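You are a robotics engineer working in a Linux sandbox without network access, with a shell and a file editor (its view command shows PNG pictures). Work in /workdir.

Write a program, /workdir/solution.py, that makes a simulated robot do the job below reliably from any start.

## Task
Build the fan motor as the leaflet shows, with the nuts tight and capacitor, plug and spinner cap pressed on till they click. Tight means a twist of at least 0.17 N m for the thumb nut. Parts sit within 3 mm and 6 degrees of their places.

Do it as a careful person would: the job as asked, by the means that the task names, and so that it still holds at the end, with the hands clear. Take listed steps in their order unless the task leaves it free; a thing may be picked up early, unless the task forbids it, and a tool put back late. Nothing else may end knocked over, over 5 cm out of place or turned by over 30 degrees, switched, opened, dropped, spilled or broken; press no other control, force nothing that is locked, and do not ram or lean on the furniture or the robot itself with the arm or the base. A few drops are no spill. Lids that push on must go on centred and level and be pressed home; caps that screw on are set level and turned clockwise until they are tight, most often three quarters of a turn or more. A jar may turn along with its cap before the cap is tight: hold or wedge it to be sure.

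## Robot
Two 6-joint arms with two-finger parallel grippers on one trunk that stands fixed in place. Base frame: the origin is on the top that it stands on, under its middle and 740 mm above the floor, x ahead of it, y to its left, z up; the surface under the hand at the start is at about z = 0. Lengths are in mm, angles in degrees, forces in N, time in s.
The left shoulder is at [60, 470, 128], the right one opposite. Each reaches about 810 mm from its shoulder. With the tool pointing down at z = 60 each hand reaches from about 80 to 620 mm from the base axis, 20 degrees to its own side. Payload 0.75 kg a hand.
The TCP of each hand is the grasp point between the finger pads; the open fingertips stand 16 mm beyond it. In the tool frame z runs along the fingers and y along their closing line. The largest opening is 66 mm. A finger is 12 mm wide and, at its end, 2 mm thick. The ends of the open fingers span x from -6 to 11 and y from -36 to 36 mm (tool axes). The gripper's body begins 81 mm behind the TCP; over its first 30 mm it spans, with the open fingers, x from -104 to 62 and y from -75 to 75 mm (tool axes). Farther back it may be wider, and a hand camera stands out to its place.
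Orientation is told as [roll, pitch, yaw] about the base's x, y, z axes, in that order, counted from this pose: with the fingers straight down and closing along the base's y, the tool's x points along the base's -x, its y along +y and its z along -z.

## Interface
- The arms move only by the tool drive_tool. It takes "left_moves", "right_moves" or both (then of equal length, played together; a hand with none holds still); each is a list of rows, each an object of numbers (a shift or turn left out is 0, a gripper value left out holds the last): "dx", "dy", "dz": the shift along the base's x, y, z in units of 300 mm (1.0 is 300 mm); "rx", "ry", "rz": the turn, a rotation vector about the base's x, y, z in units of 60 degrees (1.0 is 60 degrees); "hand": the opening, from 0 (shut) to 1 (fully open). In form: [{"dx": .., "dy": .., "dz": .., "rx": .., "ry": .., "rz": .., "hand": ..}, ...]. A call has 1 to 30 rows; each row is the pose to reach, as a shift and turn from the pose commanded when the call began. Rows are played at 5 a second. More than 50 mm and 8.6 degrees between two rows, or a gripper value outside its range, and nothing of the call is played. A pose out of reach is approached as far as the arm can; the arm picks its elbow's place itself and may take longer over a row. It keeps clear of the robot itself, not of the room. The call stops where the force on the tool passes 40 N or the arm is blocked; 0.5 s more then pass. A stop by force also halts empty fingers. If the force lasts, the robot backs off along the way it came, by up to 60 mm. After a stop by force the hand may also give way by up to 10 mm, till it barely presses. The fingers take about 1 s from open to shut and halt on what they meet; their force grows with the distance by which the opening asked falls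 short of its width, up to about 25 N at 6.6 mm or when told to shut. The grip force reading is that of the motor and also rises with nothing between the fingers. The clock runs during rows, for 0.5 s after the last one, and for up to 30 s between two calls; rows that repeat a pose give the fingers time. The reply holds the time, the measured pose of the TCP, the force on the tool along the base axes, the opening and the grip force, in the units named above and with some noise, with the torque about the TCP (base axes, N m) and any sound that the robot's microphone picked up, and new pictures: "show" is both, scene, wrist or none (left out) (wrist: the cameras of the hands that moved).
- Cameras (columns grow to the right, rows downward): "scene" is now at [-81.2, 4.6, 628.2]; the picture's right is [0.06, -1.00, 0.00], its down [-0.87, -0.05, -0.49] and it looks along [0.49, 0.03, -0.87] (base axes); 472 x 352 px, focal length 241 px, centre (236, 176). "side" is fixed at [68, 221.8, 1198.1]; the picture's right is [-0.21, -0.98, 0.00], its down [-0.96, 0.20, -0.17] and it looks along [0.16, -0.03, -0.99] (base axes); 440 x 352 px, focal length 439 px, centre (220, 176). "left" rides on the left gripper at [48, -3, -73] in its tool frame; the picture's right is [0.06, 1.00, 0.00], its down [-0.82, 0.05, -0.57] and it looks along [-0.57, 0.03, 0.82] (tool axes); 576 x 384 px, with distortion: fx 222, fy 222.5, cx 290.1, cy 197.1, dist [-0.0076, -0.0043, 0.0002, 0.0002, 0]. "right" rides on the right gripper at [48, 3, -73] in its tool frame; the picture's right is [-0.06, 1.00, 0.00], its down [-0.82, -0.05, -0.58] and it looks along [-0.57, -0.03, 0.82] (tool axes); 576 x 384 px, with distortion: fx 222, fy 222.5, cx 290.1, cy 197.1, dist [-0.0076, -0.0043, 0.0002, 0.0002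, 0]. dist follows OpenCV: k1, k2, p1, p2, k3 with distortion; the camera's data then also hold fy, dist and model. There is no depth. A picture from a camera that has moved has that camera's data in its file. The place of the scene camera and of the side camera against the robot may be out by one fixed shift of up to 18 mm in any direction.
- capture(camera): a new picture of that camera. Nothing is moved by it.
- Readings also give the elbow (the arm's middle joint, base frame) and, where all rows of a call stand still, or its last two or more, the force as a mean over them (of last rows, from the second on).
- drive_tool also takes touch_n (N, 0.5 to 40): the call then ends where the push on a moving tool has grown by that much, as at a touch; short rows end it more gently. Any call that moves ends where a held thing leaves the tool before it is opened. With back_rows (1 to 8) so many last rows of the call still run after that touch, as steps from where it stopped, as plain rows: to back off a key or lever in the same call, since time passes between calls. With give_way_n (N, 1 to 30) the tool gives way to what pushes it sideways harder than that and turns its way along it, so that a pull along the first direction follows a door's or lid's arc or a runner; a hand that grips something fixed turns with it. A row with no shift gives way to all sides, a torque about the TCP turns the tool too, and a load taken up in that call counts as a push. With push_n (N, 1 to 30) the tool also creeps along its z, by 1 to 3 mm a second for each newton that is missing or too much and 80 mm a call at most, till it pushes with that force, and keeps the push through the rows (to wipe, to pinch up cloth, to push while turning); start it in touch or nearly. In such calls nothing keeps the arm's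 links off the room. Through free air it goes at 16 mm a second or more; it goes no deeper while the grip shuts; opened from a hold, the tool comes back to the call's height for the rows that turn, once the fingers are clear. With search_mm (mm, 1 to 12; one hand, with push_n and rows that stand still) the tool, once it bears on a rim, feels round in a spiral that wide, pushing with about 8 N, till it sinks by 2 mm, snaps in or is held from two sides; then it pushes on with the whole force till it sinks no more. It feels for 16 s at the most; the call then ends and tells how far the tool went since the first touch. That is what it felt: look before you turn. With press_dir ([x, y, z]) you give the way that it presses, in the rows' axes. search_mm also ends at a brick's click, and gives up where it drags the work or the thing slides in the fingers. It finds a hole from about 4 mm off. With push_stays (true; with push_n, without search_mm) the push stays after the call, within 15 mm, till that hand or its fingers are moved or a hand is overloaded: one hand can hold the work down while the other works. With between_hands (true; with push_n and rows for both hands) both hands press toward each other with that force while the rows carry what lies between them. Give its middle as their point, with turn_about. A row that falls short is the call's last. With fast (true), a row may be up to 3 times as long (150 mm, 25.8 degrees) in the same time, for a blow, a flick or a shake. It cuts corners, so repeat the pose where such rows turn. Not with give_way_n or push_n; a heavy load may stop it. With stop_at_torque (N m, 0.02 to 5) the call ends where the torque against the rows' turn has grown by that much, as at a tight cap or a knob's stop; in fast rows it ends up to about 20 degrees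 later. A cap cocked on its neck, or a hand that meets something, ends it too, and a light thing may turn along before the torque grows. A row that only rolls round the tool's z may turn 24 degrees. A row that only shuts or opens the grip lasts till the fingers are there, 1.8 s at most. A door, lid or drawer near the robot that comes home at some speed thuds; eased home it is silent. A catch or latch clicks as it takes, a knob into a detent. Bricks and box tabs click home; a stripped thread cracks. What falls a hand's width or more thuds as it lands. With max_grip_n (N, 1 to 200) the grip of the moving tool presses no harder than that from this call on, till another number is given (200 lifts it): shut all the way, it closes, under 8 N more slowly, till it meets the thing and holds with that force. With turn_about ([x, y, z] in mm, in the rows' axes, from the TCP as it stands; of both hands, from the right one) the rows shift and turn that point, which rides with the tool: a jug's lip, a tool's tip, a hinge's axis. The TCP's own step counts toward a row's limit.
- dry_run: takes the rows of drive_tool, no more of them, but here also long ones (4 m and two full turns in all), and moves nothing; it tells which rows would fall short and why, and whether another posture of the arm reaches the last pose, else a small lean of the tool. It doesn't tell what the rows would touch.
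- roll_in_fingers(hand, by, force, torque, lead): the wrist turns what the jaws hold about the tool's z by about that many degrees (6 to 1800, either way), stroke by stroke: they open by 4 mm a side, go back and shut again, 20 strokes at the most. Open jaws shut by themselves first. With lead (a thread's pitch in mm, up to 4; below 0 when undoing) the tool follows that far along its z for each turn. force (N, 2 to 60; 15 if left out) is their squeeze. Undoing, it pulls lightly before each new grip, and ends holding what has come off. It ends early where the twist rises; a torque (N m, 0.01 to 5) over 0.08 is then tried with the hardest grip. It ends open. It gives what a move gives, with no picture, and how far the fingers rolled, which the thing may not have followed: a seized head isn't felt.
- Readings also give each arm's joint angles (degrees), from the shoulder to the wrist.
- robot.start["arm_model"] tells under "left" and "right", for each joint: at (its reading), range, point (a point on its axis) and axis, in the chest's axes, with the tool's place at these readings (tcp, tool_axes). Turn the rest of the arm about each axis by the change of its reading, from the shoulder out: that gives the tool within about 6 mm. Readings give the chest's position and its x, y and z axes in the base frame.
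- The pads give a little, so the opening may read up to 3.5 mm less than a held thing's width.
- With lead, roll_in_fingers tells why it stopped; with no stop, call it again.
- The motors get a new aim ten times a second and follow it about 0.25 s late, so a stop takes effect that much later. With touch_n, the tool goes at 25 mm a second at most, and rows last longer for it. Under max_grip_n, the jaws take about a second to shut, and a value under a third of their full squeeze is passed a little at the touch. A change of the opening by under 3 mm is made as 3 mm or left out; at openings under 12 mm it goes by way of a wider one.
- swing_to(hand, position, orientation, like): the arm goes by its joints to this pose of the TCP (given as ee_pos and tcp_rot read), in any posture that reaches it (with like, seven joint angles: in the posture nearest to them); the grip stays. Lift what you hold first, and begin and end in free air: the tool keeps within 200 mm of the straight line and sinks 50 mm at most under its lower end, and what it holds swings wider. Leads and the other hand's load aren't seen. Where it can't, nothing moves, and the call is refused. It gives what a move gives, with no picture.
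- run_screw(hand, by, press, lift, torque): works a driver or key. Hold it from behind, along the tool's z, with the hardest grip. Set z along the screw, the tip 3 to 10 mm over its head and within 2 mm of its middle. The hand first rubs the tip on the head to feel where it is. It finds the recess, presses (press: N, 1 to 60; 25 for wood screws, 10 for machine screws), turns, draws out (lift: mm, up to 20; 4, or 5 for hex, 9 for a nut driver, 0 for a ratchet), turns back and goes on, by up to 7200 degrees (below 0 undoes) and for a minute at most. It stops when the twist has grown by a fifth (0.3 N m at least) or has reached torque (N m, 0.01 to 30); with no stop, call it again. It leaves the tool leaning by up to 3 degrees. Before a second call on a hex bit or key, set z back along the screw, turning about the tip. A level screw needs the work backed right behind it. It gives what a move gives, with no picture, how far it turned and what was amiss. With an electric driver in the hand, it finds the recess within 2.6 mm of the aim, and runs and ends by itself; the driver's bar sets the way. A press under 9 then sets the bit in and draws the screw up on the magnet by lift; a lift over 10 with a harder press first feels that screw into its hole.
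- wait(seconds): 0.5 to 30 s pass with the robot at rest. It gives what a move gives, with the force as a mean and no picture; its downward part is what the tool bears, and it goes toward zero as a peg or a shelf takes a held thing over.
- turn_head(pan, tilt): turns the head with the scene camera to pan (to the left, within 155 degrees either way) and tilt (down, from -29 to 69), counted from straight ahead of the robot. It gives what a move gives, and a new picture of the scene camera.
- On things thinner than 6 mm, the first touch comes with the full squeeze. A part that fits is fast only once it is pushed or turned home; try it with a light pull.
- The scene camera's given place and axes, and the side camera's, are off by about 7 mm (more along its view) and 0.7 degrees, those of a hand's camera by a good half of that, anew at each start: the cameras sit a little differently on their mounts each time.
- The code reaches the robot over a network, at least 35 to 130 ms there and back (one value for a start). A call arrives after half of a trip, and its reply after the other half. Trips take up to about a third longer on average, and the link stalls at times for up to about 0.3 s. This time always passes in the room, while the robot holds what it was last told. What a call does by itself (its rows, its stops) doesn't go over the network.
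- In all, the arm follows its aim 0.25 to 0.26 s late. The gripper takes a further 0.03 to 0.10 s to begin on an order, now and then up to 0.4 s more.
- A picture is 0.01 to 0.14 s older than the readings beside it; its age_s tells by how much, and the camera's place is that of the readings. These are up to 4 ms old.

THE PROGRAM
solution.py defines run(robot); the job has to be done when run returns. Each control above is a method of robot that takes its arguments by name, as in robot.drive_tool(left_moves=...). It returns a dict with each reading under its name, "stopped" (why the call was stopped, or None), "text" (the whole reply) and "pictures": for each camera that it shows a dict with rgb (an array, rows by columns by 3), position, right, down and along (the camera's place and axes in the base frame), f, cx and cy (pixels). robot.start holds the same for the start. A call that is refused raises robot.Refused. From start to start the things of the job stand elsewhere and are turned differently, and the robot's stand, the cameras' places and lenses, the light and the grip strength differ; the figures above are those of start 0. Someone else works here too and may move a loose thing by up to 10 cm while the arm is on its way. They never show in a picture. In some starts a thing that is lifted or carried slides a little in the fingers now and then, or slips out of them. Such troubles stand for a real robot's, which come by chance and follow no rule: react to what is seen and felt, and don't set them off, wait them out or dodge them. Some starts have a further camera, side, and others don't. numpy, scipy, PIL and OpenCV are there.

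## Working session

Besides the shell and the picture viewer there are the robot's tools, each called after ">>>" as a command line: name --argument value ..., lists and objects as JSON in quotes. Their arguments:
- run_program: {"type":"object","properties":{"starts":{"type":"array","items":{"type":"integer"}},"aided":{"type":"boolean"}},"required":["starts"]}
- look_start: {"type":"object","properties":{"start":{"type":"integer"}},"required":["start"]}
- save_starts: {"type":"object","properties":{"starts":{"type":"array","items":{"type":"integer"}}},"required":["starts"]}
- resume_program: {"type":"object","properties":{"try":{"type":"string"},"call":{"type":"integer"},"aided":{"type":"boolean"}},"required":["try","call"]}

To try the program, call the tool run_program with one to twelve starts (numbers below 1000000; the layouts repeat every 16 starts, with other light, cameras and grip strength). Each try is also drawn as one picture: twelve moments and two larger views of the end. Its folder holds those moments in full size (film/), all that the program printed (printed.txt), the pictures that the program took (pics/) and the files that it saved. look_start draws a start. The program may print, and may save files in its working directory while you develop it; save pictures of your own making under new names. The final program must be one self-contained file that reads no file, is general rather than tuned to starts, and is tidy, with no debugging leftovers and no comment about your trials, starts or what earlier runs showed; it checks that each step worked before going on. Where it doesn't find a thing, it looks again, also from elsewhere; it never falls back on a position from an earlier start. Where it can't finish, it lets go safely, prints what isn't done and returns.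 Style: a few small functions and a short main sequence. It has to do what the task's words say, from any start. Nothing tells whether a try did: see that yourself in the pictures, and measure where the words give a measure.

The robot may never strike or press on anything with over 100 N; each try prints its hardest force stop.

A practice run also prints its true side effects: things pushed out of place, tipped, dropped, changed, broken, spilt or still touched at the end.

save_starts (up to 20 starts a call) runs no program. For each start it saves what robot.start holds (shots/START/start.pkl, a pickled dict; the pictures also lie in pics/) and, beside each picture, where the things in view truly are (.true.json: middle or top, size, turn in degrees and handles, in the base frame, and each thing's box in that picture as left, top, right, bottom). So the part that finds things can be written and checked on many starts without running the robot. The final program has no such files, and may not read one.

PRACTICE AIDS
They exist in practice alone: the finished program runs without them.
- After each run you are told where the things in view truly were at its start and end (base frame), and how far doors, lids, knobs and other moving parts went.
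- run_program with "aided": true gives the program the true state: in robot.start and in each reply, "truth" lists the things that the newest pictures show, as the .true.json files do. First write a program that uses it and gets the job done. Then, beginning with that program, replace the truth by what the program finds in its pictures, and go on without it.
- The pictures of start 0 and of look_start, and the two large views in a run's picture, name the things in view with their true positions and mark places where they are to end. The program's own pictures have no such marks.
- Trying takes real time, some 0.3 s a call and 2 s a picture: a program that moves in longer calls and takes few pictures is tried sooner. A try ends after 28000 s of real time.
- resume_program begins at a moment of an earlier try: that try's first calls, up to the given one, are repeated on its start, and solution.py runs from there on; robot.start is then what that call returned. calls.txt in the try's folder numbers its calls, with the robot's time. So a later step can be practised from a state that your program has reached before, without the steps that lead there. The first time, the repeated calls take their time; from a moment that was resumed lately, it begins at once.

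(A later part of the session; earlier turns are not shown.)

```bash
cd /workdir; cat src/e_view.py src/f_find.py
```

```text
# ---------------------------------------------------------------- pictures

PAINT_MEANS, PAINT_SPREADS = np.split(np.array(list(COLOURS.values()), np.float32), 2, axis=1)
TO_COLOUR = np.array([[1 / 3, -0.56, 0.83], [1 / 3, -0.27, -1.39], [1 / 3, 0.83, 0.56]], np.float32)


def likeness(colours, paints):
    """From 0 to 1, how well colours agree with paints."""
    off = (colours - PAINT_MEANS[paints]) / PAINT_SPREADS[paints]
    return (1 + np.einsum('...i,...i', off, off) / 9) ** -4


def paint_density(colours):
    """How likely each paint is to show these colours, with the paints along the first axis."""
    paints = np.arange(len(PAINT)).reshape((-1,) + (1,) * (colours.ndim - 1))
    return likeness(colours, paints) / PAINT_SPREADS.prod(axis=1)[paints]


def lens(focal, x, y, fy=None):
    return np.array([(focal, 0, x), (0, fy or focal, y), (0, 0, 1.0)])


class View:
    """A hand camera's picture, with the camera's pose and the part of the picture that the hand leaves free."""

    def __init__(self, arm, picture):
        self.arm, self.read, self.gap = arm, arm.joints - arm.offsets, arm.gap
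        self.lens = lens(picture['f'], picture['cx'], picture['cy'], picture.get('fy'))
        rgb = np.ascontiguousarray(picture['rgb'])
        self.image = cv2.GaussianBlur(cv2.undistort(rgb, self.lens, np.float64(picture.get('dist', [0] * 5))), (0, 0), 0.5)
        self.place()
        self.table = self.table_colour(arm.white)

    def place(self):
        self.tool = self.arm.chain(self.read + self.arm.offsets)[0]
        self.at = self.tool @ self.arm.mount
        self.free = np.ones(self.image.shape[:2], np.uint8)
        for finger in finger_corners(self.gap):
            pixels = np.rint(self.project(apply(self.tool, finger))).astype(np.int32)
            cv2.fillConvexPoly(self.free, cv2.convexHull(pixels), 0)
        self.free = cv2.erode(self.free, np.ones((7, 7), np.uint8), borderValue=0)

    @property
    def hand(self):
        """The fingers and what they hold, as pairs of solid and pose."""
        fingers = [(FINGER, self.tool @ np.diag([1, side, 1, 1]) @ shift(y=self.gap / 2)) for side in (1, -1)]
        return fingers + [(self.arm.load.kind, self.tool @ self.arm.load.at)] if self.arm.load else fingers

    def without(self, things):
        """The free part of the picture, less what shows things higher than the board."""
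        mask = self.free.copy()
        for solid, at in things:
            triangles = solid.facing(at, self.at[:3, 3])
            triangles = triangles[(triangles[..., 2].max(axis=1) > 12.5) | (solid not in (BASE, BOARD))]
            for corners in np.rint(self.project(triangles).clip(-3000, 3000)).astype(np.int32):
                cv2.fillConvexPoly(mask, corners, 0)
        return cv2.erode(mask, None)

    def table_colour(self, white):
        """The commonest colour at the table's level is the table's; a hue known before narrows the choice."""
        below = self.at[:3, 3] * [1, 1, 0] + np.mgrid[-200:200:5, -200:200:5, :1].reshape(3, -1).T
        below = below[self.shows(below) & (below[:, 0] > 50) & (below[:, 0] < 500)]
        colours = np.log(self.sample(self.project(np.r_[below, [self.at[:3, 3]]])[None])[0] + np.float32(10)) @ TO_COLOUR
        warm = (colours[:, 1] < -0.1) & (colours[:, 1] > -0.65)
        near = warm if white is None else np.linalg.norm(colours[:, 1:] - white[1:], axis=1) < 0.08
        return np.median(colours[near], axis=0).astype(np.float32) if near.sum() > 50 or white is None else white

    def colours(self, rgb):
        return np.log(rgb + np.float32(10)) @ TO_COLOUR - self.table

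    def project(self, points):
        pixels = apply(inverse(self.at), points) @ self.lens.T
        return pixels[..., :2] / np.maximum(pixels[..., 2:], 1e-3)

    def sample(self, pixels, image=None):
        """The picture, or a map of the same size, at pixels given as rows by columns by 2."""
        pixels = pixels.clip(-9, 9999).astype(np.float32)
        return cv2.remap(self.image if image is None else image, pixels, None, cv2.INTER_LINEAR)

    def shows(self, points):
        return self.sample(self.project(points)[None], self.free)[0] > 0 if len(points) else np.zeros(0, bool)

    def outline(self, solid, at, others=(), masked=True):
        index, paints = solid.outline(at, self.at, others)
        points = apply(at, solid.points[index])
        seen = self.shows(points) if masked else np.all(np.abs(self.project(points) / self.lens[:2, 2] - 1) < 0.93, axis=1)
        return index[seen], paints[seen]

    def contrast(self, solid, at):
        """Above 0 where the picture is lighter at a solid's light paints than at its dark ones."""
        eye = self.at[:3, 3]
        areas = np.sum(solid.areas * unit(apply(inverse(at), eye) - solid.triangles[:, 0]), axis=1).clip(0)
        points, which = solid.scatter(areas / (np.bincount(solid.paints, areas)[solid.paints] + 20), 400)
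        points = apply(at, points)
        seen = self.shows(points) & ~hidden(points, solid.facing(at, eye), self.at)
        expected = PAINT_MEANS[solid.paints[which], 0]
        lightness = self.colours(self.sample(self.project(points)[None])[0])[:, 0]
        return np.sum((expected - np.sum(expected * seen) / max(seen.sum(), 1)) * lightness * seen) / (seen.sum() + 3)

    def lines(self, points, tangents):
        """Where pieces of edge lie in the picture, the direction to their left, and their length."""
        pixels = self.project(points)
        along = self.project(points + tangents) - pixels
        return pixels, unit(along)[:, ::-1] * [1, -1], np.linalg.norm(along, axis=1)

    def match(self, pixels, normals, paints, spread):
        """How far to its left each piece of edge is found in the picture, and from 0 to 1 how surely."""
        taps = np.arange(-np.ceil(2.5 * spread) - 2, np.ceil(2.5 * spread) + 2.1, 0.5, dtype=np.float32)
        across = pixels[:, None] + taps[:, None] * normals[:, None]
        beside = 0.8 * normals[:, None, ::-1] * [1, -1]
        profile = (self.sample(across + beside).astype(np.float32) + self.sample(across - beside)) / 2
        slope = profile[:, 5:-1] - profile[:, 1:-5]
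        slope = np.sqrt(np.einsum('...i,...i', slope, slope) / 12)
        before, here, after = slope[:, :-2], slope[:, 1:-1], slope[:, 2:]
        row, tap = np.nonzero((here > before) & (here >= after))
        before, here, after = before[row, tap], here[row, tap], after[row, tap]
        offset = taps[tap + 4] + 0.25 * (before - after) / (before - 2 * here + after)
        weight = here ** 2 / (here ** 2 + 16) * np.exp(-0.5 * (offset / spread) ** 2)
        for paint, side in ((paints[row, 0], tap + 7), (paints[row, 1], tap + 1)):
            weight *= np.where(paint < 0, 1, 0.4 + 0.6 * np.sqrt(likeness(self.colours(profile[row, side]), paint)))
        best, order = np.zeros((2, len(pixels))), weight.argsort()
        best[:, row[order]] = offset[order], weight[order]
        return best

    def equations(self, solid, at, outline, spread):
        """The normal equations for the step that nudges a solid onto its edges, and the length of edge that was
        found and that was sought."""
        index, paints = outline
        if not len(index):
            return np.zeros((6, 6)), np.zeros(6), np.zeros(2)
        points = apply(at, solid.points[index])
        pixels, normals, length = self.lines(points, solid.tangents[index] @ at[:3, :3].T)
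        offset, weight = self.match(pixels, normals, paints, spread)
        local = apply(inverse(self.at), points)
        pull = normals * self.lens[0, 0] / local[:, 2:]
        pull = np.c_[pull, -np.sum(pull * local[:, :2], axis=1) / local[:, 2]] @ self.at[:3, :3].T
        slopes = np.c_[pull, np.cross(points - at[:3, 3], pull)]
        weighted = slopes.T * weight * length.clip(0, 3) / (3 * spread ** 2)
        return weighted @ slopes, weighted @ offset, np.array([weight @ length, length.sum()])


Fit = collections.namedtuple('Fit', 'at information share length')


def fit(solid, views, expected, prior, others=(), spreads=(2.5, 2, 1.5, 1.2, 1, 0.8, 0.8), start=None, masked=True):
    """Fits a solid to its edges. Gives its pose as the last view has it (the views' places disagree a little),
    what the pictures tell of that, the share of its edges that was found, and their length in pixels."""
    spring = stiffness(0.8, 0.3) * (1 if len(views) > 1 else 1e6)
    at = expected if start is None else start
    own = [at] * len(views)
    for number, spread in enumerate(spreads):
        if number % 4 == 0:
            outlines = [view.outline(solid, place, others, masked) for view, place in zip(views, own)]
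        terms = [view.equations(solid, place, outline, spread) for view, place, outline in zip(views, own, outlines)]
        gives = [np.linalg.inv(matrix + spring) for matrix, _, _ in terms]
        pulls = [vector + matrix @ difference(place, at) for (matrix, vector, _), place in zip(terms, own)]
        information = sum(spring @ give @ matrix for give, (matrix, _, _) in zip(gives, terms))
        pull = sum(spring @ give @ pull for give, pull in zip(gives, pulls)) + prior @ difference(expected, at)
        step = np.linalg.solve(information + prior, pull)
        own = [nudged(at, give @ (pull + spring @ step)) for give, pull in zip(gives, pulls)]
        at = nudged(at, step)
    found, sought = sum(lengths for _, _, lengths in terms)
    return Fit(own[-1], information, found / (sought + 1e-9), sought)


class Patch:
    """A view turned toward a spot and scaled to a thing's radius, as maps of how much each pixel speaks for an edge
    in each of 8 directions and for each paint. Known things in front of the spot leave it blank."""
    SIZE = 100

    def __init__(self, view, spot, radius, known=()):
        camera, size = aimed(view.at[:3, 3], spot), self.SIZE
        distance = np.linalg.norm(spot - camera[:3, 3])
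        self.pixel = (radius + 5) / 34
        own = lens(distance / self.pixel, size / 2 - 0.5, size / 2 - 0.5)
        self.eye, self.projection = camera[:3, 3], own @ inverse(camera)[:3]
        warp = own @ camera[:3, :3].T @ view.at[:3, :3] @ np.linalg.inv(view.lens)
        rgb = cv2.warpPerspective(view.image, lens(2, 0.5, 0.5) @ warp, (2 * size, 2 * size))
        rgb = cv2.resize(np.float32(rgb), (size, size), interpolation=cv2.INTER_AREA)
        behind, covered = self.scenery(camera, own, distance, radius, known)
        self.free = cv2.erode(cv2.warpPerspective(view.free, warp, (size, size)) * ~covered, None, borderValue=0)
        density = paint_density(view.colours(rgb))
        expected = np.take_along_axis(density, behind[None], 0)[0] + 0.15 * density[:2].sum(0) + 0.1 * density.mean(0)
        paints = np.log((density + 2) / (expected + 2)).clip(-2, 2) / 2
        self.maps = np.float32(np.r_[self.edges(rgb, distance / view.lens[0, 0]), paints] * self.free).ravel()

    def scenery(self, camera, own, distance, radius, known):
        """The paint that known things show at each pixel, and where they stand in front of the spot."""
        grid = np.stack([*np.mgrid[0.5:self.SIZE:2, 0.5:self.SIZE:2][::-1], np.ones((self.SIZE // 2,) * 2)], -1)
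        points = apply(camera, grid.reshape(-1, 3) @ np.linalg.inv(own).T * distance)
        fronts = [solid.front(at, self.eye) for solid, at in known]
        triangles = [apply(at, solid.triangles[front]) for (solid, at), front in zip(known, fronts)]
        paints = np.concatenate([solid.paints[front] for (solid, _), front in zip(known, fronts)] + [[0]])
        ratio, which = cast(points, np.concatenate(triangles + [np.zeros((0, 3, 3))]), camera)
        maps = np.where(ratio > 0, paints[which], 0), ratio > distance / (distance - radius)
        return [m.reshape(grid.shape[:2]).repeat(2, 0).repeat(2, 1) for m in maps]

    def edges(self, rgb, source_pixel):
        gx, gy = (cv2.Sobel(rgb, -1, dx, 1 - dx) * max(source_pixel / self.pixel, 1) / 8 for dx in (1, 0))
        xx, xy, yy = (np.einsum('ijk,ijk->ij', a, b) / 3 for a, b in ((gx, gx), (gx, gy), (gy, gy)))
        maps = []
        for angle in np.arange(8) * np.pi / 8:
            c, s = np.float32([np.cos(angle), np.sin(angle)])
            across = (xx * s * s - 2 * xy * c * s + yy * c * c) / (xx + yy + 1e-3)
            maps.append(cv2.GaussianBlur(cv2.dilate(across ** 4 * (xx + yy) / (xx + yy + 30), None), (0, 0), 1) - 0.45)
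        return maps

    def score(self, solid, poses):
        """How much speaks for a solid at each of a stack of poses: by its edges, by its paints; and how much might."""
        toward = np.einsum('nij,ni->nj', poses[:, :3, :3], self.eye - apply(poses, solid.middle))
        directions, which = np.unique((toward @ DIRECTIONS.T).argmax(axis=1), return_inverse=True)
        points, paints, sizes = (np.array(column)[which] for column in zip(*map(solid.sketch, directions)))
        projection = np.float32(self.projection @ poses)
        local = projection[:, None, :, :3] @ np.swapaxes(points, 2, 3)
        spots = local[:, ::2] + projection[:, None, :, 3:]
        spots = spots[:, :, :2] / spots[:, :, 2:]
        along = local[:, 1, :2] - spots[:, 0] * local[:, 1, 2:]
        bins = np.rint(np.arctan2(along[:, 1], along[:, 0]) * (8 / np.pi)).astype(np.int32) % 8
        spots = (spots + 0.5).clip(0, self.SIZE - 1).astype(np.int32)
        cells = spots[:, :, 1] * self.SIZE + spots[:, :, 0]
        sizes = sizes / [self.pixel, 8 * self.pixel ** 2]
        found = self.maps[np.stack([bins, 8 + paints], axis=1) * self.SIZE ** 2 + cells].mean(axis=2) * sizes
        return np.c_[found, np.sum(self.free.ravel()[cells].mean(axis=2) * sizes, axis=1)]


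def climb(solid, patches, poses, rounds, settle=lambda tried: tried):
    """Random search from a stack of poses. Each round keeps so many, tries so many shaken copies of each, and
    shakes by so many mm and degrees. Gives the poses that are left, the best first."""
    def rate(poses):
        return sum(patch.score(solid, poses)[:, :2].sum(axis=1) for patch in patches)
    scores = rate(poses)
    for keep, copies, mm, degrees in rounds:
        kept = poses[np.argsort(-scores)[:keep]]
        steps = RANDOM.normal(size=(len(kept), copies, 6)) * np.r_[np.ones(3) * mm, np.radians(np.ones(3) * degrees)]
        steps[:, 0] = 0
        steps, parents = steps.reshape(-1, 6), kept.repeat(copies, axis=0)
        rotations = Rotation.from_rotvec(steps[:, 3:]).as_matrix() @ parents[:, :3, :3]
        tried = settle(pose(rotations, apply(parents, solid.middle) + steps[:, :3] - rotations @ solid.middle))
        scores = rate(tried).reshape(len(kept), copies)
        poses, scores = tried[np.arange(len(kept)) * copies + scores.argmax(axis=1)], scores.max(axis=1)
    return poses[np.argsort(-scores)]


# ---------------------------------------------------------------- finding things

class Relief:
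    """How high things stand over each spot of the table."""
    CELL, CORNER, SHAPE = 1.5, np.array([-150, -630]), np.array([600, 980])

    def __init__(self, things, heights=0):
        self.heights = np.zeros(self.SHAPE, np.float32)
        triangles = [solid.facing(at, at[:3, 3] + 1e6 * Z) for solid, at in things]
        triangles = np.concatenate(triangles + [np.zeros((0, 3, 3))])
        corners = np.int32(((triangles[..., :2] - self.CORNER) / self.CELL - 0.5)[..., ::-1] * 16)
        tops = triangles[..., 2].max(axis=1)
        for index in tops.argsort():
            cv2.fillConvexPoly(self.heights, corners[index], tops[index], shift=4)
        self.heights, self.grown = np.maximum(self.heights, heights), {}

    def under(self, points, margin=0):
        """The greatest height within a margin of each point; the least one, for a margin below 0."""
        if margin not in self.grown:
            self.grown[margin] = (cv2.dilate if margin > 0 else cv2.erode)(self.heights, disc(abs(margin) / self.CELL))
        return self.grown[margin][self.cells(points)]

    def cells(self, points):
        return tuple(((points[..., n] - self.CORNER[n]) / self.CELL).astype(np.int32).clip(0, self.SHAPE[n] - 1) for n in (0, 1))

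    def settle(self, kind, poses, free=0.0):
        """The poses, each raised or lowered till it lies within so many mm of resting."""
        points = apply(poses, kind.hull)
        low, high = (np.max(self.under(points, margin) - points[..., 2], axis=-1) for margin in (-3, 3 if free else -3))
        return pose(poses[..., :3, :3], poses[..., :3, 3] + np.clip(0, low - free, high + free)[..., None] * Z)


def disc(radius):
    return cv2.getStructuringElement(cv2.MORPH_ELLIPSE, (2 * int(round(radius)) + 1,) * 2)


class Hints:
    """What the views agree on about a rectangle of the table, apart from the known things: where each paint is,
    and where anything at all stands."""
    LEVELS = (2, 12, 34)

    def __init__(self, views, known, low, high, step=3):
        self.step = step
        self.grid = np.stack(np.meshgrid(*map(np.arange, low, high, [step] * 2), 0, indexing='ij'), -1)[:, :, 0] * 1.0
        ground = Relief(known)
        floor = self.grid + ground.under(self.grid)[..., None].clip(0, 12) * Z
        usual = np.ones((len(PAINT),) + floor.shape[:2], np.float32)
        usual[:2], usual[PAINT['plate']] = 4, np.where(ground.under(self.grid, 3) == 10, 8, 0.3 if known else 4)
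        masks = [view.without(known) for view in views]
        self.maps = np.array([self.agreement(views, masks, floor + level * Z, usual) for level in self.LEVELS])
        self.occupied = np.uint8(np.sum(self.maps[0] * (usual <= 1), axis=0) > 0.3)
        self.clear(np.linalg.norm(self.grid, axis=2) < 68)

    def agreement(self, views, masks, points, usual):
        total, weights = np.zeros_like(usual), np.zeros_like(usual[0])
        for view, mask in zip(views, masks):
            pixels, rays = view.project(points), view.at[:3, 3] - points
            weight = view.sample(pixels, mask) * np.float32(rays[..., 2] * 250 / np.einsum('...i,...i', rays, rays)) ** 2
            seen = weight > 0.05
            density = paint_density(view.colours(view.sample(pixels)[seen])) * usual[:, seen]
            total[:, seen] += weight[seen] * np.sqrt(density / (density.sum(axis=0) + 2))
            weights[seen] += weight[seen]
        return (total / (weights + 0.05)) ** 2

    def clear(self, mask):
        self.maps[:, :, mask > 0], self.occupied[mask > 0] = 0, 0

    def forget(self, kind, at):
        self.clear(Relief([(kind, at)]).under(self.grid, 4.5))

    def blobs(self):
        """Where something stands that is more than a speck, where it is large, and the bulk of what is large."""
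        some = cv2.morphologyEx(cv2.morphologyEx(self.occupied, cv2.MORPH_OPEN, disc(1)), cv2.MORPH_CLOSE, disc(2))
        _, labels, stats, _ = cv2.connectedComponentsWithStats(some)
        large = some * (stats[labels, cv2.CC_STAT_AREA] * self.step ** 2 > 4000)
        closed = cv2.morphologyEx(large, cv2.MORPH_CLOSE, disc(9 / self.step))
        return some, large, cv2.morphologyEx(closed, cv2.MORPH_OPEN, np.ones((60 // self.step | 1,) * 2))

    def leaflets(self):
        """The leaflets on their stands at the far side of the table, each with its pose."""
        count, labels = cv2.connectedComponents(np.maximum.accumulate(self.blobs()[2] * (self.grid[..., 0] > 400), axis=0))
        for label in range(1, count):
            rows, columns = (labels == label).argmax(axis=0), np.flatnonzero((labels == label).any(axis=0))
            x, y, _ = self.grid[rows[columns], columns].T
            slope, front = theilslopes(x, y, method='joint')[:2] if len(x) > 20 else (0, x.min())
            y = y[np.abs(x - front - slope * y) < 20]
            middle = (y.min() + y.max()) / 2
            yield (Kind('leaflet', leaflet_model(np.ptp(y) / 2 + 6), spacing=50),
                   shift(front + slope * middle - 5, middle) @ turn(Z, -np.degrees(slope)))

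    def heights(self):
        """A guess at the height of unknown things, as for a Relief."""
        some, large, _ = self.blobs()
        inward = cv2.distanceTransform(cv2.morphologyEx(large, cv2.MORPH_CLOSE, disc(5)), cv2.DIST_L2, 3) * self.step
        beside_arm = np.hypot(self.grid[..., 0], np.abs(self.grid[..., 1]) - 470) < 240
        heights = np.maximum(some * 40.0, (inward > 0) * (60 + 3 * inward).clip(0, np.where(beside_arm, 130, 280)))
        scale, corner = self.step / Relief.CELL, (self.grid[0, 0, :2] - Relief.CORNER) / Relief.CELL - 0.5
        return cv2.warpAffine(np.float32(heights), np.c_[scale * np.eye(2), corner[::-1]], tuple(Relief.SHAPE[::-1]),
                              flags=cv2.INTER_NEAREST)

    def spots(self, paints, inner, outer):
        """Places with these paints in a ring around them and little beside it, the likeliest first."""
        rim = max(12, (outer - inner) // 3)
        radius = self.step * np.hypot(*np.indices(disc((outer + rim) / self.step).shape) - round((outer + rim) / self.step))
        band, beside = (inner <= radius) & (radius <= outer), (inner - rim < radius) & (radius < outer + rim)
        kernel = band / band.sum() - 0.6 * (beside & ~band) / (beside & ~band).sum()
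        _, large, bulk = self.blobs()
        allowed = (1 - 0.5 * large * (outer < 30)) * (1 - cv2.dilate(bulk, disc(4)) * (outer < 30))
        while True:
            heat = self.maps[:, [PAINT[name] for name in paints]].sum(axis=1).max(axis=0)
            heat = cv2.filter2D(heat, -1, kernel, borderType=cv2.BORDER_REPLICATE) * allowed
            if heat.max() < 0.03:
                return
            spot = self.grid[np.unravel_index(heat.argmax(), heat.shape)]
            allowed[np.linalg.norm(self.grid - spot, axis=2) < outer + 6] = 0
            yield spot


def best_views(views, spot, radius, count):
    """The views that show a spot largest and freest, from differing directions; the best comes last."""
    around = spot + radius * 0.7 * DIRECTIONS[::7]
    rays = np.array([view.at[:3, 3] - spot for view in views])
    merit = np.array([view.shows(around).mean() for view in views]) ** 2 / np.linalg.norm(rays, axis=1)
    chosen, least = [], max(merit.max() / 5, 1e-4)
    while len(chosen) < count and merit.max() > least:
        chosen.append(merit.argmax())
        merit *= (np.linalg.norm(unit(rays) - unit(rays[chosen[-1]]), axis=1) / 0.4).clip(0, 1)
    return [views[index] for index in chosen[::-1]]


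class Part:
    """A thing that was found: its kind, its pose, how well it fits the pictures, and how much of them it explains."""

    def __init__(self, kind, at, quality=0.0, evidence=0.0):
        self.kind, self.at, self.quality, self.evidence = kind, at, quality, evidence

    @property
    def middle(self):
        return apply(self.at, self.kind.middle)

    def overlaps(self, other):
        return np.linalg.norm((self.middle - other.middle)[:2]) < 16

    @property
    def leans(self):
        return np.min((self.at @ self.kind.alike)[:, 2, :3] @ self.kind.downs.T) > -np.cos(np.radians(3))


def rated(kind, fitted, patches):
    edges, paints, possible = sum(patch.score(kind, fitted.at[None])[0] for patch in patches)
    DBG.append((kind.name, round(angle_between(fitted.at[:3, 2], Z)), fitted.share, edges / (possible + 100), paints / (possible + 100), possible))
    return Part(kind, fitted.at, fitted.share + (edges + paints) / (possible + 100), (edges + paints) * fitted.share)


Guess = collections.namedtuple('Guess', 'score kind at leaning odds')


def guessed(kind, rest, patches, spot, ground):
    """The pose near a spot in which a kind of thing best explains some patches, on one of its rests or, if none is
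    given, leaning. Things seldom lean or stand on their heads."""
    leaning, size = rest is None, kind.radius
    count = (4000 if leaning else 900) // min(len(kind.alike), 3)
    yaws = Rotation.from_rotvec(RANDOM.uniform(0, 2 * np.pi, (count, 1)) * Z).as_matrix()
    rotations = Rotation.random(count, RANDOM).as_matrix() if leaning else yaws @ rest[:3, :3]
    middles = spot + RANDOM.normal(size=(count, 3)) * (size / 4 + 1) * [1, 1, 0]
    rounds = [(keep * (1 + 3 * leaning), copies, size * mm, degrees * np.array([leaning, leaning, 1])) for keep, copies, mm, degrees in
              ((12, 14, 0.1, 10), (5, 20, 0.06, 6), (2, 24, 0.035, 3.5), (1, 24, 0.02, 2))]
    at = climb(kind, patches, ground.settle(kind, pose(rotations, middles - rotations @ kind.middle)), rounds,
               lambda tried: ground.settle(kind, tried, 1.5))[0]
    odds = (0.9 if leaning else 1) * (0.8 if (at @ kind.alike)[:, 2, 2].max() < -0.5 else 1)
    return Guess(odds * sum(patch.score(kind, at[None])[0, :2].sum() for patch in patches), kind, at, leaning, odds)


def recognise(kinds, views, spot, ground, known):
    """What the thing near a spot may be, among these kinds; the likeliest first."""
    def fitted(guess):
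        expected, prior = ((guess.at, stiffness((4, 4, 1), 8)) if guess.leaning else
                           (ground.settle(guess.kind, guess.at), stiffness((4, 4, 0.3), (0.5, 0.5, 8))))
        part = rated(guess.kind, fit(guess.kind, views, expected, prior, known, (2, 1.5, 1.2, 1), guess.at), patches)
        return Part(part.kind, part.at, part.quality - 0.4 * (1 - guess.odds), part.evidence * guess.odds)

    radius = max(kind.radius for kind in kinds)
    centre = spot * [1, 1, 0] + (ground.under(spot, -3) + min(radius * 0.6, kinds[0].middle[2])) * Z
    views = best_views(views, centre, radius, 3)
    if not views:
        return []
    patches = [Patch(view, centre, radius + 4, known) for view in views]
    guesses = sorted((guessed(kind, rest, patches, spot, ground) for kind in kinds for rest in kind.rests), key=lambda guess: -guess.score)
    parts = [fitted(guess) for guess in guesses[:4] if guess.score > 0.6 * guesses[0].score]
    best = max(parts, key=lambda part: part.evidence, default=None)
    if radius < 40 and best and (0.2 < best.quality < 0.7 or ground.under(best.middle, 24) - ground.under(best.middle, -24) > 2):
        leaning = [guessed(kind, None, patches, best.middle, ground) for kind in list(dict.fromkeys(guess.kind for guess in guesses))[:3]]
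        parts += [fitted(guess) for guess in leaning if guess.score > 0.7 * guesses[0].score]
    return sorted(parts, key=lambda part: -part.evidence)


def track(kind, view, expected, prior, known, mm=5, degrees=6):
    """A thing that is expected within so many mm and degrees of a pose, as a view shows it."""
    patch = Patch(view, apply(expected, kind.middle), kind.radius + mm, known)
    rounds = [(1, 300, mm, degrees), (1, 160, mm / 2, degrees / 2), (1, 90, mm / 4, degrees / 4)]
    starts = expected, climb(kind, [patch], expected[None], rounds)[0]
    return max((rated(kind, fit(kind, [view], expected, prior, known, start=start), [patch]) for start in starts),
               key=lambda part: part.quality)


def find_in(view, kind, poses):
    """The fit of a large thing in a view whose own place is only roughly known, near one of these poses."""
    patch = Patch(view, apply(poses[len(poses) // 2], kind.middle), 1.1 * kind.radius)
    at = climb(kind, [patch], poses, [(20, 20, 5, (2.5, 2.5, 4)), (6, 40, 3, 2), (3, 50, 1.5, 1)])[0]
    return fit(kind, [view], at, stiffness(10, 4), spreads=WIDE)


def find_fixed(kind, views, guesses, mm, degrees):
    """The pose of the base or the board, which stand flat. Each guess is a set of poses at one spot."""
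    grid = np.linspace(-mm, mm, 13)
    shaken = np.array([shift(x, y) @ turn(Z, yaw) for x in grid for y in grid for yaw in np.linspace(-degrees, degrees, 11)])
    for poses in guesses:
        near = best_views(views, poses[0][:3, 3], kind.radius, 3)
        fits = [[find_in(view, kind, at @ shaken) for view in near] for at in poses]
        best = max(fits, key=lambda row: sum(f.share + view.contrast(kind, f.at) for f, view in zip(row, near)))
        DBG.append(np.round([np.mean([f.share + view.contrast(kind, f.at) for f, view in zip(row, near)]) for row in fits], 2))
        if near and np.mean([f.share for f in best]) > 0.27:
            at = np.median([f.at for f in best], axis=0)
            return shift(*at[:2, 3]) @ turn(Z, np.degrees(np.arctan2(at[1, 0], at[0, 0])))
    raise Unfinished(f'the {kind.name} was not found')


WIDE = (5, 4, 3, 2.5, 2, 1.5, 1.2, 1, 0.8, 0.8)
DBG = []
```

```bash
cd /workdir; sed -n 28,62p src/c_models.py; cat src/g_calibrate.py src/h_plan.py src/i_bench.py
```

```text
            + placed(frame(12.3, 6.3, 2.8, 24.1, 33.1, 'white'), shift(y=85)) + box(-18, 18, 50, 98, 19, 24.1, 'grey')
            + placed(frame(19.5, 8.6, 2.1, 24.1, 32.6, 'black'), shift(y=-85)) + box(-21.8, 21.8, -98, -50, 19, 24.1, 'grey')
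            + placed(bolt, *[shift(x, y) for x in (-66.2, 66.2) for y in (-71.1, 71.1)]))


def board_model():
    pockets = placed(frame(15, 7.5, 3.7, 12, 19.6, 'wood'), *[shift(91, 106.3 - 55.5 * n) for n in range(4)])
    return (box(-117, 117, -135.2, 135.2, 0, 12, 'wood') + placed(tube(5.6, 15.8, 12, 21.5, 'wood'), shift(21.3, -105.6))
            + pockets + placed(frame(20, 8.7, 3.7, 12, 19.6, 'wood'), shift(90, -112.8)))


def leaflet_model(half_width):
    """A sheet that leans back by 30 degrees on its stand, with its lower edge along y."""
    return loft([np.c_[rectangle(max(z - 12, 0) * 0.577, 170, -half_width, half_width), np.full(4, z)]
                 for z in np.arange(0, 290, 12)] + [np.tile([170, 0, 288], (4, 1))], 'white')


def yoke_model():
    eighth = [(47, 0), (47, 7.4), (40, 4.4), (40, 10.5), (40, 16.57), (36.1, 20.47), (32.19, 24.38)]
    quarter = np.array(eighth + [(28.28, 28.28)] + [(y, x) for x, y in eighth[:0:-1]])
    inner = np.concatenate([quarter @ q[:2, :2].T for q in QUARTERS])
    lug = placed(tube(3.35, 8.2, 0, 26, 'iron', 20), shift(STUD, STUD))
    return wall(inner, polygon(52, 1000, len(inner)), 0, 26, 'iron') + placed(lug, *QUARTERS)


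def pole_model(paint):
    """The dovetail points along x."""
    a = np.radians(np.linspace(-33.2, 33.2, 7))
    back, face = (np.c_[np.cos(a) * r - 32.6, np.sin(a) * r] for r in (25.9, 22.5))
    outer, inner = ([(x, 0), (x, top), (-x, top), (-x, 0)] for x, top in ((6.6, 51), (5.4, 49.8)))
    return (placed(strip(outer, inner, -13.8, 13.8, paint), turn(X, 90)) + box(-5.4, 5.4, -12, 12, 2.2, 47.8, 'copper')
            + prism(np.array([(6.6, -4.1), (13.9, -6.7), (13.9, 6.7), (6.6, 4.1)]), 11.4, 37.5, 'iron')
            + strip(back, face, 11.4, 37.5, 'iron'))




# ---------------------------------------------------------------- calibration

class Calibration:
    """Finds the base and the board, and with them the offsets of the arms' joints and their cameras' true mounts."""
    PRIOR = np.r_[np.tile(np.r_[np.radians([1, 0.7, 0.7, 2, 2, 2]), 3, 3, 3, np.radians([0.3] * 3)], 2), 50, 50, 1, 50, 50, 1]

    def __init__(self, arms, views):
        self.arms, self.mounts = arms, [arm.mount for arm in arms]
        self.values, self.first, self.places, self.sightings = np.zeros(30), {}, {}, []
        own = [view for view in views if view.arm is arms[0]]
        spots = itertools.islice(Hints(own, [], (100, -50), (480, 420), 6).spots(('plate', 'grey'), 0, 85), 4)
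        self.settle(BASE, find_fixed(BASE, own, [shift(*spot) @ QUARTERS for spot in spots], 35, 45), views)
        spots = itertools.islice(Hints(views, list(self.places.items()), (100, -400), (480, 420), 6).spots(('wood',), 0, 135), 3)
        beside = self.places[BASE] @ shift(y=-2 * BOARD.corners[:, 1].max())
        self.settle(BOARD, find_fixed(BOARD, views, [[beside]] + [shift(*spot) @ QUARTERS for spot in spots], 60, 30), views)

    def settle(self, kind, at, views):
        self.first[kind] = self.places[kind] = at
        for arm in self.arms:
            self.sight(kind, [view for view in views if view.arm is arm])
        for view in views:
            view.place()

    def sight(self, kind, views):
        """Fits a fixed thing in each view that shows enough of it, the best view first."""
        def shown(view):
            return view.shows(apply(self.places[kind], kind.points)).mean()
        count = 0
        for view in sorted(views, key=lambda view: -shown(view) / np.linalg.norm((view.at - self.places[kind])[:3, 3])):
            view.place()
            at = self.places[kind]
            if shown(view) < 0.4:
                continue
            if count < 2:
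                fitted = find_in(view, kind, np.array([shift(x, y) @ at for x in range(-30, 31, 6) for y in range(-30, 31, 6)]))
            else:
                fitted = fit(kind, [view], at, stiffness(10, 3), spreads=WIDE)
            if fitted.share > 0.3:
                count += 1
                self.add(view, kind, fitted)

    def add(self, view, kind, fitted):
        far = max(np.linalg.norm((view.at - fitted.at)[:3, 3]) / 300, 1) ** 2
        spread = np.linalg.inv(fitted.information + stiffness(50, 20)) + np.linalg.inv(stiffness(0.4 * far, 0.15 * far))
        self.sightings.append((view.arm, view.read, kind, inverse(view.at) @ fitted.at, np.linalg.inv(spread)))
        for tolerance in (300, 20):
            self.adjust(tolerance)

    def adjust(self, tolerance):
        """One step toward the values that explain all sightings; those off by more than the tolerance count less."""
        matrix, vector = np.diag(self.PRIOR ** -2), -self.values / self.PRIOR ** 2
        for arm, read, kind, seen, weight in self.sightings:
            tool, points, axes = arm.chain(read + arm.offsets)
            camera, own, thing = tool @ arm.mount, 12 * self.arms.index(arm), 24 + 3 * (kind is BOARD)
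            off, at, slopes = difference(self.places[kind], camera @ seen), (camera @ seen)[:3, 3], np.zeros((6, 30))
            slopes[:, own:own + 6], slopes[:3, own + 6:own + 9] = twist(points, axes, at), tool[:3, :3]
            slopes[:, own + 9:own + 12] = twist(camera[:3, 3], tool[:3, :3].T, at)
            slopes[[0, 1, 5], range(thing, thing + 3)] = -1
            weighted = slopes.T @ weight / (1 + off @ weight @ off / tolerance)
            matrix, vector = matrix + weighted @ slopes, vector + weighted @ off
        self.values += np.linalg.solve(matrix, vector)
        for arm, mount, values in zip(self.arms, self.mounts, self.values[:24].reshape(2, 12)):
            arm.offsets, arm.mount = np.degrees(values[:6]), nudged(mount, values[6:])
            arm.note(arm.reply)
        for (kind, first), (x, y, yaw) in zip(self.first.items(), self.values[24:].reshape(2, 3)):
            self.places[kind] = nudged(first, np.array([x, y, 0, 0, 0, yaw]))


# ---------------------------------------------------------------- grips, and room for the hand

TIP = 16
APPROACH = 36
SPARE_OPENING = 10
YAWS = np.array([turn(Z, yaw) for yaw in range(0, 360, 30)])
MAST = Solid(tube(0, 34, 0, 700, 'black'), 50), np.eye(4)

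Grips = collections.namedtuple('Grips', 'holds widths leans costs')


def pinch(height, width, depths, heading=0, radius=0, cost=0.0, reach=135, middle=3.25):
    """Grips on a point of a thing, closing along its y turned by a heading. The fingertips go by each of the depths
    beyond the point, and the hand leans by up to so many degrees from the thing's axis."""
    point = turn(Z, heading) @ shift(0, radius, height)
    return [(point @ turn(Y, lean) @ half @ FINGERS_DOWN @ shift(-middle, 0, depth - TIP), width, abs(lean), cost + 0.4 * n)
            for lean in np.arange(-reach, reach + 1, 7.5) for half in QUARTERS[::2] for n, depth in enumerate(depths)]


def grips(*pinches):
    return Grips(*map(np.array, zip(*itertools.chain(*pinches))))


POLE_GRIPS = grips(pinch(44.5, 13.2, (3,), 90), pinch(44.5, 27.6, (3, -1), cost=0.5))
GRIPS = {
    BEARING: grips(pinch(5.5, 30, (2.7, 1))),
    YOKE: grips(pinch(17, 27.2, (8,), -45, 53.6, reach=30)),
    RED_POLE: POLE_GRIPS,
    YELLOW_POLE: POLE_GRIPS,
    ROTOR: grips(pinch(128, 8, (8,), reach=30), pinch(62, 9.8, (5,), cost=1)),
    SPACER: grips(pinch(7, 18, (3, 1))),
    SHIELD: grips(pinch(32, 39.8, (6,), reach=15)),
    NUT: grips(pinch(9.5, 23, (3.5, 1), middle=1)),
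    PLUG: grips(pinch(20, 24, (4, 1, -1.5), 90), pinch(20, 11.6, (4,), cost=0.3)),
    CAPACITOR: grips(pinch(21, 38, (5, 2, 0), 90), pinch(21, 15.6, (5,), cost=0.3)),
    COLLAR: grips(pinch(5.5, 22, (2.8, 1))),
    IMPELLER: grips(pinch(22, 40.6, (3.5,), -105, reach=15)),
    CAP: grips(pinch(8, 26, (4, 1))),
}


def hand_shape():
    """Points on the hand, each with the way it goes as the hand opens, in groups. Each group comes with the margins
    in mm that it must keep, all but must, and had better keep."""
    def spaced(corners, step=8):
        lines = [np.linspace(a, b, int(np.linalg.norm(a - b, axis=-1).max() / step) + 2) for a, b in zip(corners, corners[1:])]
        return np.concatenate([line[:-1] for line in lines] + [corners[-1:]])
    loops = [loop for corners in finger_corners(0.01) for loop in spaced(corners.reshape(-1, 4, 3))]
    fingers = np.concatenate([spaced(np.r_[loop, loop[:1]], 8 if loop[0, 2] < -10 else 4)[:-1] for loop in loops])
    ways = np.sign(fingers) * Y / 2
    body = np.mgrid[-104:62:14j, -75:75:13j, -81:-80].reshape(3, -1).T
    body = body[(np.abs(body[:, 0]) < 45) | (np.abs(body[:, 1]) < 40)]
    edge = body[(body[:, 0] < -100) | (body[:, 0] > 60) | (np.abs(body[:, 1]) > 70)]
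    body = np.concatenate([body, ring(15, -68, 8) + 48 * X, *[edge - back * Z for back in (15, 30, 45, 66)]]
                          + [ring(50, z, 10) for z in (-160, -200, -240)])
    low = fingers[:, 2] > -10
    return [((0, 1.5, 3, 6), fingers[low], ways[low]), ((1.5, 3, 6, 12), fingers[~low], ways[~low]), ((6, 9, 12, 24), body, 0 * body)]


HAND = hand_shape()


def costs(arm, tools, openings, relief):
    """How awkward each of these tool poses is; infinite where it is out of reach or the hand has no room."""
    shape = tools.shape[:-2]
    tools, openings = tools.reshape(-1, 4, 4), np.broadcast_to(openings, shape).ravel()
    total = np.where((tools[:, 2, 2] < -0.55) & (np.abs(tools[:, 2, 1]) < 0.5), 1 + tools[:, 2, 2] + 2 * np.abs(tools[:, 2, 1]), np.inf)
    fine = np.flatnonzero(np.isfinite(total))
    if len(fine):
        joints, spare = arm.solve(tools[fine])
        spare = np.minimum(spare, arm.solve(tools[fine] @ shift(z=-APPROACH))[1])
        total[fine] += np.where(spare < 2, np.inf, (14 - spare).clip(0) / 10)
        total[fine] += np.abs(joints - arm.joints).max(axis=1) / 400 + np.abs(joints[:, 3]) / 200
    for shunned in arm.shunned:
        total += 3 * (np.linalg.norm((tools - shunned)[:, :3] * [80, 80, 80, 1], axis=(1, 2)) < 45)
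    for margins, points, ways in HAND:
        fine = np.flatnonzero(np.isfinite(total))
        for chunk in np.array_split(fine, len(fine) // 400 + 1):
            spots = apply(tools[chunk], points + ways * openings[chunk, None, None])
            for margin, cost in zip(margins, (np.inf, 4, 0.6, 0.25)):
                clash = np.any(relief.under(spots, margin) + margins[1] / 2 > spots[..., 2], axis=-1)
                total[chunk[clash]] += cost
    return total.reshape(shape)


def roomy(arm, tool, openings, relief):
    """The widest of these openings that isn't awkward at a tool pose."""
    openings = np.minimum(openings, 66)
    return openings[np.argmin(costs(arm, np.array([tool] * len(openings)), openings, relief) - openings / 60)]


def route(arm, goal, relief, floor):
    """Joint angles along a short way to a tool pose that keeps the hand and its load clear of things, and that
    crosses the table no lower than the floor."""
    points = np.concatenate([points + ways * arm.gap for _, points, ways in HAND]
                            + ([apply(arm.load.at, arm.load.kind.hull)] if arm.load else []))
    ends, best = (arm.tool, goal), (np.inf, None)
    for detour, height, pull in sorted((height + 2 * pull, height, pull) for height in range(0, 360, 30) for pull in (0, 30, 90)):
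        vias = [shift(*pull * unit((arm.shoulder - end[:3, 3]) * [1, 1, 0]) + max(height - end[2, 3], 0) * Z) @ end for end in ends]
        joints, spare = arm.solve(np.array(vias))
        if detour / 100 > best[0] or (spare.min() < 0 < detour) or (0 < height <= min(end[2, 3] for end in ends)):
            continue
        up = arm.line(vias[0], arm.joints)
        count = int(max(np.abs(joints[1] - up[-1]).max() / 5, np.linalg.norm(vias[0] - vias[1]) / 15)) + 2
        path = up + list(np.linspace(up[-1], joints[1], count)) + arm.line(goal, joints[1])
        spots = apply(np.array([arm.chain(angles)[0] for angles in path]), points)
        cost = detour / 100 + sum(weight * np.any(relief.under(spots, margin) + margin > spots[..., 2], axis=1).sum()
                                  for margin, weight in ((0, 30), (6, 3), (13.5, 0.5)))
        if np.linalg.norm((ends[0] - goal)[:2, 3]) > 40:
            cost += max(floor - spots[len(up):len(up) + count, :, 2].min(), 0) / 25
        best = min(best, (cost, path), key=lambda pair: pair[0])
    return best[1]


def resting(kind):
    """The poses in which a kind of thing can be set down with its middle over the origin; the upright ones first."""
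    alike = kind.alike[::ROUND // 2] if kind.round else kind.alike
    turned = [rest @ same for rest in kind.rests for same in alike]
    poses = [shift(*-apply(at, kind.middle)[:2], -apply(at, kind.hull)[:, 2].min()) @ at for at in turned]
    return np.array(poses), np.arange(len(poses)) < len(alike)


def free_spots(arms, relief, radius, near):
    """Poses on flat tops with room for a thing of this radius that these arms reach, and what each costs."""
    flat = (relief.heights < 12.5) & (cv2.dilate(relief.heights, None) == cv2.erode(relief.heights, None))
    grid = np.mgrid[110:440:6, -150:440:6, :1].reshape(3, -1).T * 1.0
    room = cv2.distanceTransform(np.uint8(flat), cv2.DIST_L2, 5)[relief.cells(grid)] * relief.CELL - radius
    cost = np.where(room > 3, (45 - room).clip(0) / 20, np.inf) + np.linalg.norm(grid - near, axis=1) / 300
    cost += sum(relief.under(grid, margin) > 95 for margin in (60, 110))
    for arm in arms:
        reach = np.linalg.norm((grid - arm.shoulder)[:, :2], axis=1)
        cost += ((reach - 520).clip(0) / 50) ** 2 + (260 - reach).clip(0) / 30
    chosen = []
    while len(chosen) < 10 and np.isfinite(cost.min()):
        spot = grid[cost.argmin()]
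        chosen.append((shift(*spot[:2], relief.under(spot)), cost.min()))
        cost[np.linalg.norm(grid - spot, axis=1) < 35] = np.inf
    if not chosen:
        raise Unfinished('there is no free spot to put a part down')
    return map(np.array, zip(*chosen))


# ---------------------------------------------------------------- the bench and what lies on it

def hand_pose(x, y, z, yaw=0, tilt=0):
    return shift(x, y, z) @ turn(Z, yaw) @ turn(Y, -tilt) @ FINGERS_DOWN


PARKED = {'left': hand_pose(250, 420, 260, -20), 'right': hand_pose(250, -400, 260, 20)}
OVERVIEW = {
    'left': ((310, 170, 220, 0, 5), (310, 30, 210, 0, 10), (160, 20, 210, 0, 0), (240, 90, 210, -90, 10),
             (290, 230, 210, -90, 20), (330, 190, 210, -180, 0), (280, 90, 210, 80, 0), (150, 170, 220, 0, -10),
             (260, 340, 220, 0, -5), (330, 500, 220, 0, 0)),
    'right': ((320, -260, 220, 0, 5), (150, -220, 220, 0, -10), (300, -200, 210, -80, 0), (300, -60, 210, 0, 10),
              (230, 20, 210, 45, 25), (270, 30, 210, 85, 25), (320, -50, 210, 130, 15)),
}
SURE, LIKELY = 0.6, 0.48
TABLE = (30, -480), (640, 720)
LOOKS = np.array([turn(Y, tilt) @ FINGERS_DOWN @ shift(-8, 0, -away) for away in (85, 130, 190) for tilt in (0, 20, -20)])

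# The paints that give some kinds away, and the inner and outer radius of the ring that these paints fill.
LARGE_KINDS = (((IMPELLER,), ('blue',), 0, 84), ((YOKE,), ('iron', 'black', 'grey'), 39, 54),
               ((SHIELD,), ('grey', 'steel', 'white'), 45, 54), ((ROTOR,), ('steel', 'grey', 'iron'), 0, 21))
SMALL_KINDS = (((RED_POLE, YELLOW_POLE), ('red', 'copper'), 0, 12), ((YELLOW_POLE, NUT, SPACER), ('brass', 'yellow'), 0, 9),
               ((BEARING, PLUG, CAP, CAPACITOR, COLLAR), ('white', 'grey', 'steel', 'black', 'iron'), 0, 15))


class Bench:
    """The two arms, and what is known of the table: fixed things, built-in parts, loose parts and other clutter."""

    def __init__(self, robot, needed):
        self.left, self.right = self.arms = Arm(robot, 'left'), Arm(robot, 'right')
        self.needed, self.working = collections.Counter(needed), self.left
        self.fixed, self.built, self.loose, self.clutter, self.bumps = {}, [], [], 160, 0

    def things(self, but=None):
        return [*self.fixed.items(), *[(part.kind, part.at) for part in self.built + self.loose if part is not but]]

    def near(self, spot, but=None):
        """The known things close enough to a spot to hide it or show behind it."""
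        return [(kind, at) for kind, at in self.things(but) if np.linalg.norm((at[:3, 3] - spot)[:2]) < kind.radius + 70]

    def relief(self, but=None):
        return Relief([MAST] + self.things(but), self.clutter)

    def ground(self):
        return Relief([*self.fixed.items(), *[(part.kind, part.at) for part in self.built]])

    def missing(self):
        return self.needed - collections.Counter(part.kind for part in self.loose + self.built + [arm.load for arm in self.arms] if part)

    def go(self, arm, goal, **options):
        """Takes a hand to a pose over whatever is in the way, or may have been put there; the other hand makes room."""
        if arm is not self.working:
            self.go(self.working, PARKED[self.working.side])
            self.working = arm
        tallest = max(kind.corners[:, 2].max() for kind in [RED_POLE, *self.missing(), *[part.kind for part in self.loose]])
        if arm.drive(route(arm, goal, self.relief(), tallest + 25 + 50 * self.bumps), **options):
            self.bumps += 1
            arm.move(shift(z=30) @ arm.tool)
            raise Mishap('the hand met something on its way')

    def look(self, arm, goal, **options):
        self.go(arm, goal, show='wrist', **options)
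        return seen_by(arm)

    def look_at(self, spot, views):
        """A close view of a spot, from another side than the views that there are."""
        relief, choices = self.relief(), []
        tools = shift(*spot[:2], 12) @ YAWS[:, None] @ LOOKS
        rays = apply(tools.reshape(-1, 4, 4), self.left.mount[:3, 3]) - (spot + 12 * Z)
        sight = spot + 12 * Z + rays[:, None] * np.linspace(0.15, 0.8, 14)[:, None]
        cost = np.linalg.norm(rays, axis=1) / 60 + 2 * np.any(relief.under(sight) > sight[..., 2].clip(70), axis=1)
        cost += 3 * (relief.under(tools[..., :3, 3], 75) > tools[..., 2, 3] - 2 * TIP).ravel()
        for view in close_views(views, spot):
            cost += 3 * (1 - np.linalg.norm(unit(rays) - unit(view.at[:3, 3] - spot), axis=1) / 0.45).clip(0)
        for arm in self.arms:
            total = cost + costs(arm, tools @ shift(z=10), 66, relief).ravel() + 1.5 * (arm is not self.working)
            choices.append((total.min(), arm, tools.reshape(-1, 4, 4)[total.argmin()]))
        total, arm, tool = min(choices, key=lambda choice: choice[0])
        return [self.look(arm, tool, opening=66)] if np.isfinite(total) else []

    def look_closer(self, spots, views):
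        """More views, till each spot shows in two close ones."""
        views, waiting = list(views), [spot for spot in spots for _ in range(2)]
        while waiting:
            arm = self.working
            spot = waiting.pop(np.argmin([np.linalg.norm(spot - arm.tool[:3, 3]) + 900 * (arm.sign * spot[1] < -40) for spot in waiting]))
            if len(close_views(views, spot)) < 2:
                views += self.look_at(spot, views)
        return views

    def overview(self):
        """Views of the whole table, from a little elsewhere each time."""
        views, aside = [], shift(*RANDOM.uniform(-20, 20, 2) * bool(self.fixed), 30 * bool(self.built))
        for arm in sorted(self.arms, key=lambda arm: arm.sign):
            views += [self.look(arm, aside @ hand_pose(*place), opening=66) for place in OVERVIEW[arm.side]]
            arm.white = np.median([view.table for view in views if view.arm is arm], axis=0)
        for view in views:
            view.table = view.table_colour(view.arm.white)
        return views

    def survey(self):
        """Looks the whole table over for the parts that are missing or in doubt."""
        views = self.overview()
        if not self.fixed:
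            self.fixed = Calibration(self.arms, views).places
            self.fixed.update(Hints(views, self.things(), (340, -480), TABLE[1], 4).leaflets())
        self.loose = [part for part in self.loose if part.quality > SURE]
        hints = Hints(views, self.things(), *TABLE)
        self.take_stock(hints, views, LARGE_KINDS)
        self.clutter = hints.heights()
        spots = itertools.islice(hints.spots(self.missing_paints(), 0, 12), self.missing().total() + 6)
        views = self.look_closer(spots, views)
        hints = Hints(views, self.things(), *TABLE)
        self.take_stock(hints, views, LARGE_KINDS + SMALL_KINDS)
        self.clutter = hints.heights()

    def search(self, spot):
        """Looks around a spot for the parts that have gone missing."""
        views = self.look_at(spot, [])
        low, high = np.maximum(spot[:2] - 150, TABLE[0]), np.minimum(spot[:2] + 150, TABLE[1])
        for around in ([], [spot + 85 * quarter[:3, 0] for quarter in QUARTERS]):
            for place in around:
                views += self.look_at(place, views)
            hints = Hints(views, self.things(), low, high)
            views = self.look_closer(itertools.islice(hints.spots(self.missing_paints(), 0, 12), 2), views)
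            self.take_stock(Hints(views, self.things(), low, high), views, LARGE_KINDS + SMALL_KINDS)
            if not self.missing():
                return

    def missing_paints(self):
        return {paint for kinds, paints, _, _ in LARGE_KINDS + SMALL_KINDS if set(kinds) & set(self.missing()) for paint in paints}

    def take_stock(self, hints, views, groups):
        """Adds the missing parts of these groups that the views show."""
        ground = self.ground()
        for part in self.loose:
            hints.forget(part.kind, part.at)
        found = []
        for kinds, *marks in groups:
            wanted = collections.Counter({kind: self.missing()[kind] for kind in kinds})
            for spot in itertools.islice(hints.spots(*marks), wanted.total() + 6):
                if not +wanted:
                    break
                parts = [part for part in recognise(kinds, views, spot, ground, self.near(spot)) if part.quality > LIKELY]
                log('  spot', spot[:2], *[f'{p.kind.name} q {p.quality:.2f} ev {p.evidence:.0f} {p.middle.round()} t{angle_between(p.at[:3, 2], Z):.0f};' for p in parts[:2]])
                if parts and (parts[0].quality > SURE + 0.05 or any(map(parts[0].overlaps, found))):
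                    hints.forget(parts[0].kind, parts[0].at)
                    wanted[parts[0].kind] -= parts[0].quality > SURE
                found += parts
        found = [part for part in found if all(part.evidence > 0.75 * other.evidence for other in found if part.overlaps(other))]
        for part in sorted(found, key=lambda part: -part.quality - np.log(abs(part.evidence))):
            if self.missing()[part.kind] and not any(map(part.overlaps, self.loose)):
                self.loose.append(part)
                hints.forget(part.kind, part.at)


def seen_by(arm):
    pictures = arm.reply['pictures'] or arm.robot.capture(camera=arm.side)['pictures']
    return View(arm, pictures[arm.side])


def close_views(views, spot):
    near = [view for view in views if np.linalg.norm(view.at[:3, 3] - spot) < 235 and view.shows(spot + 15 * DIRECTIONS[70::5]).all()]
    return best_views(near, spot, 15, 2) if near else []
```

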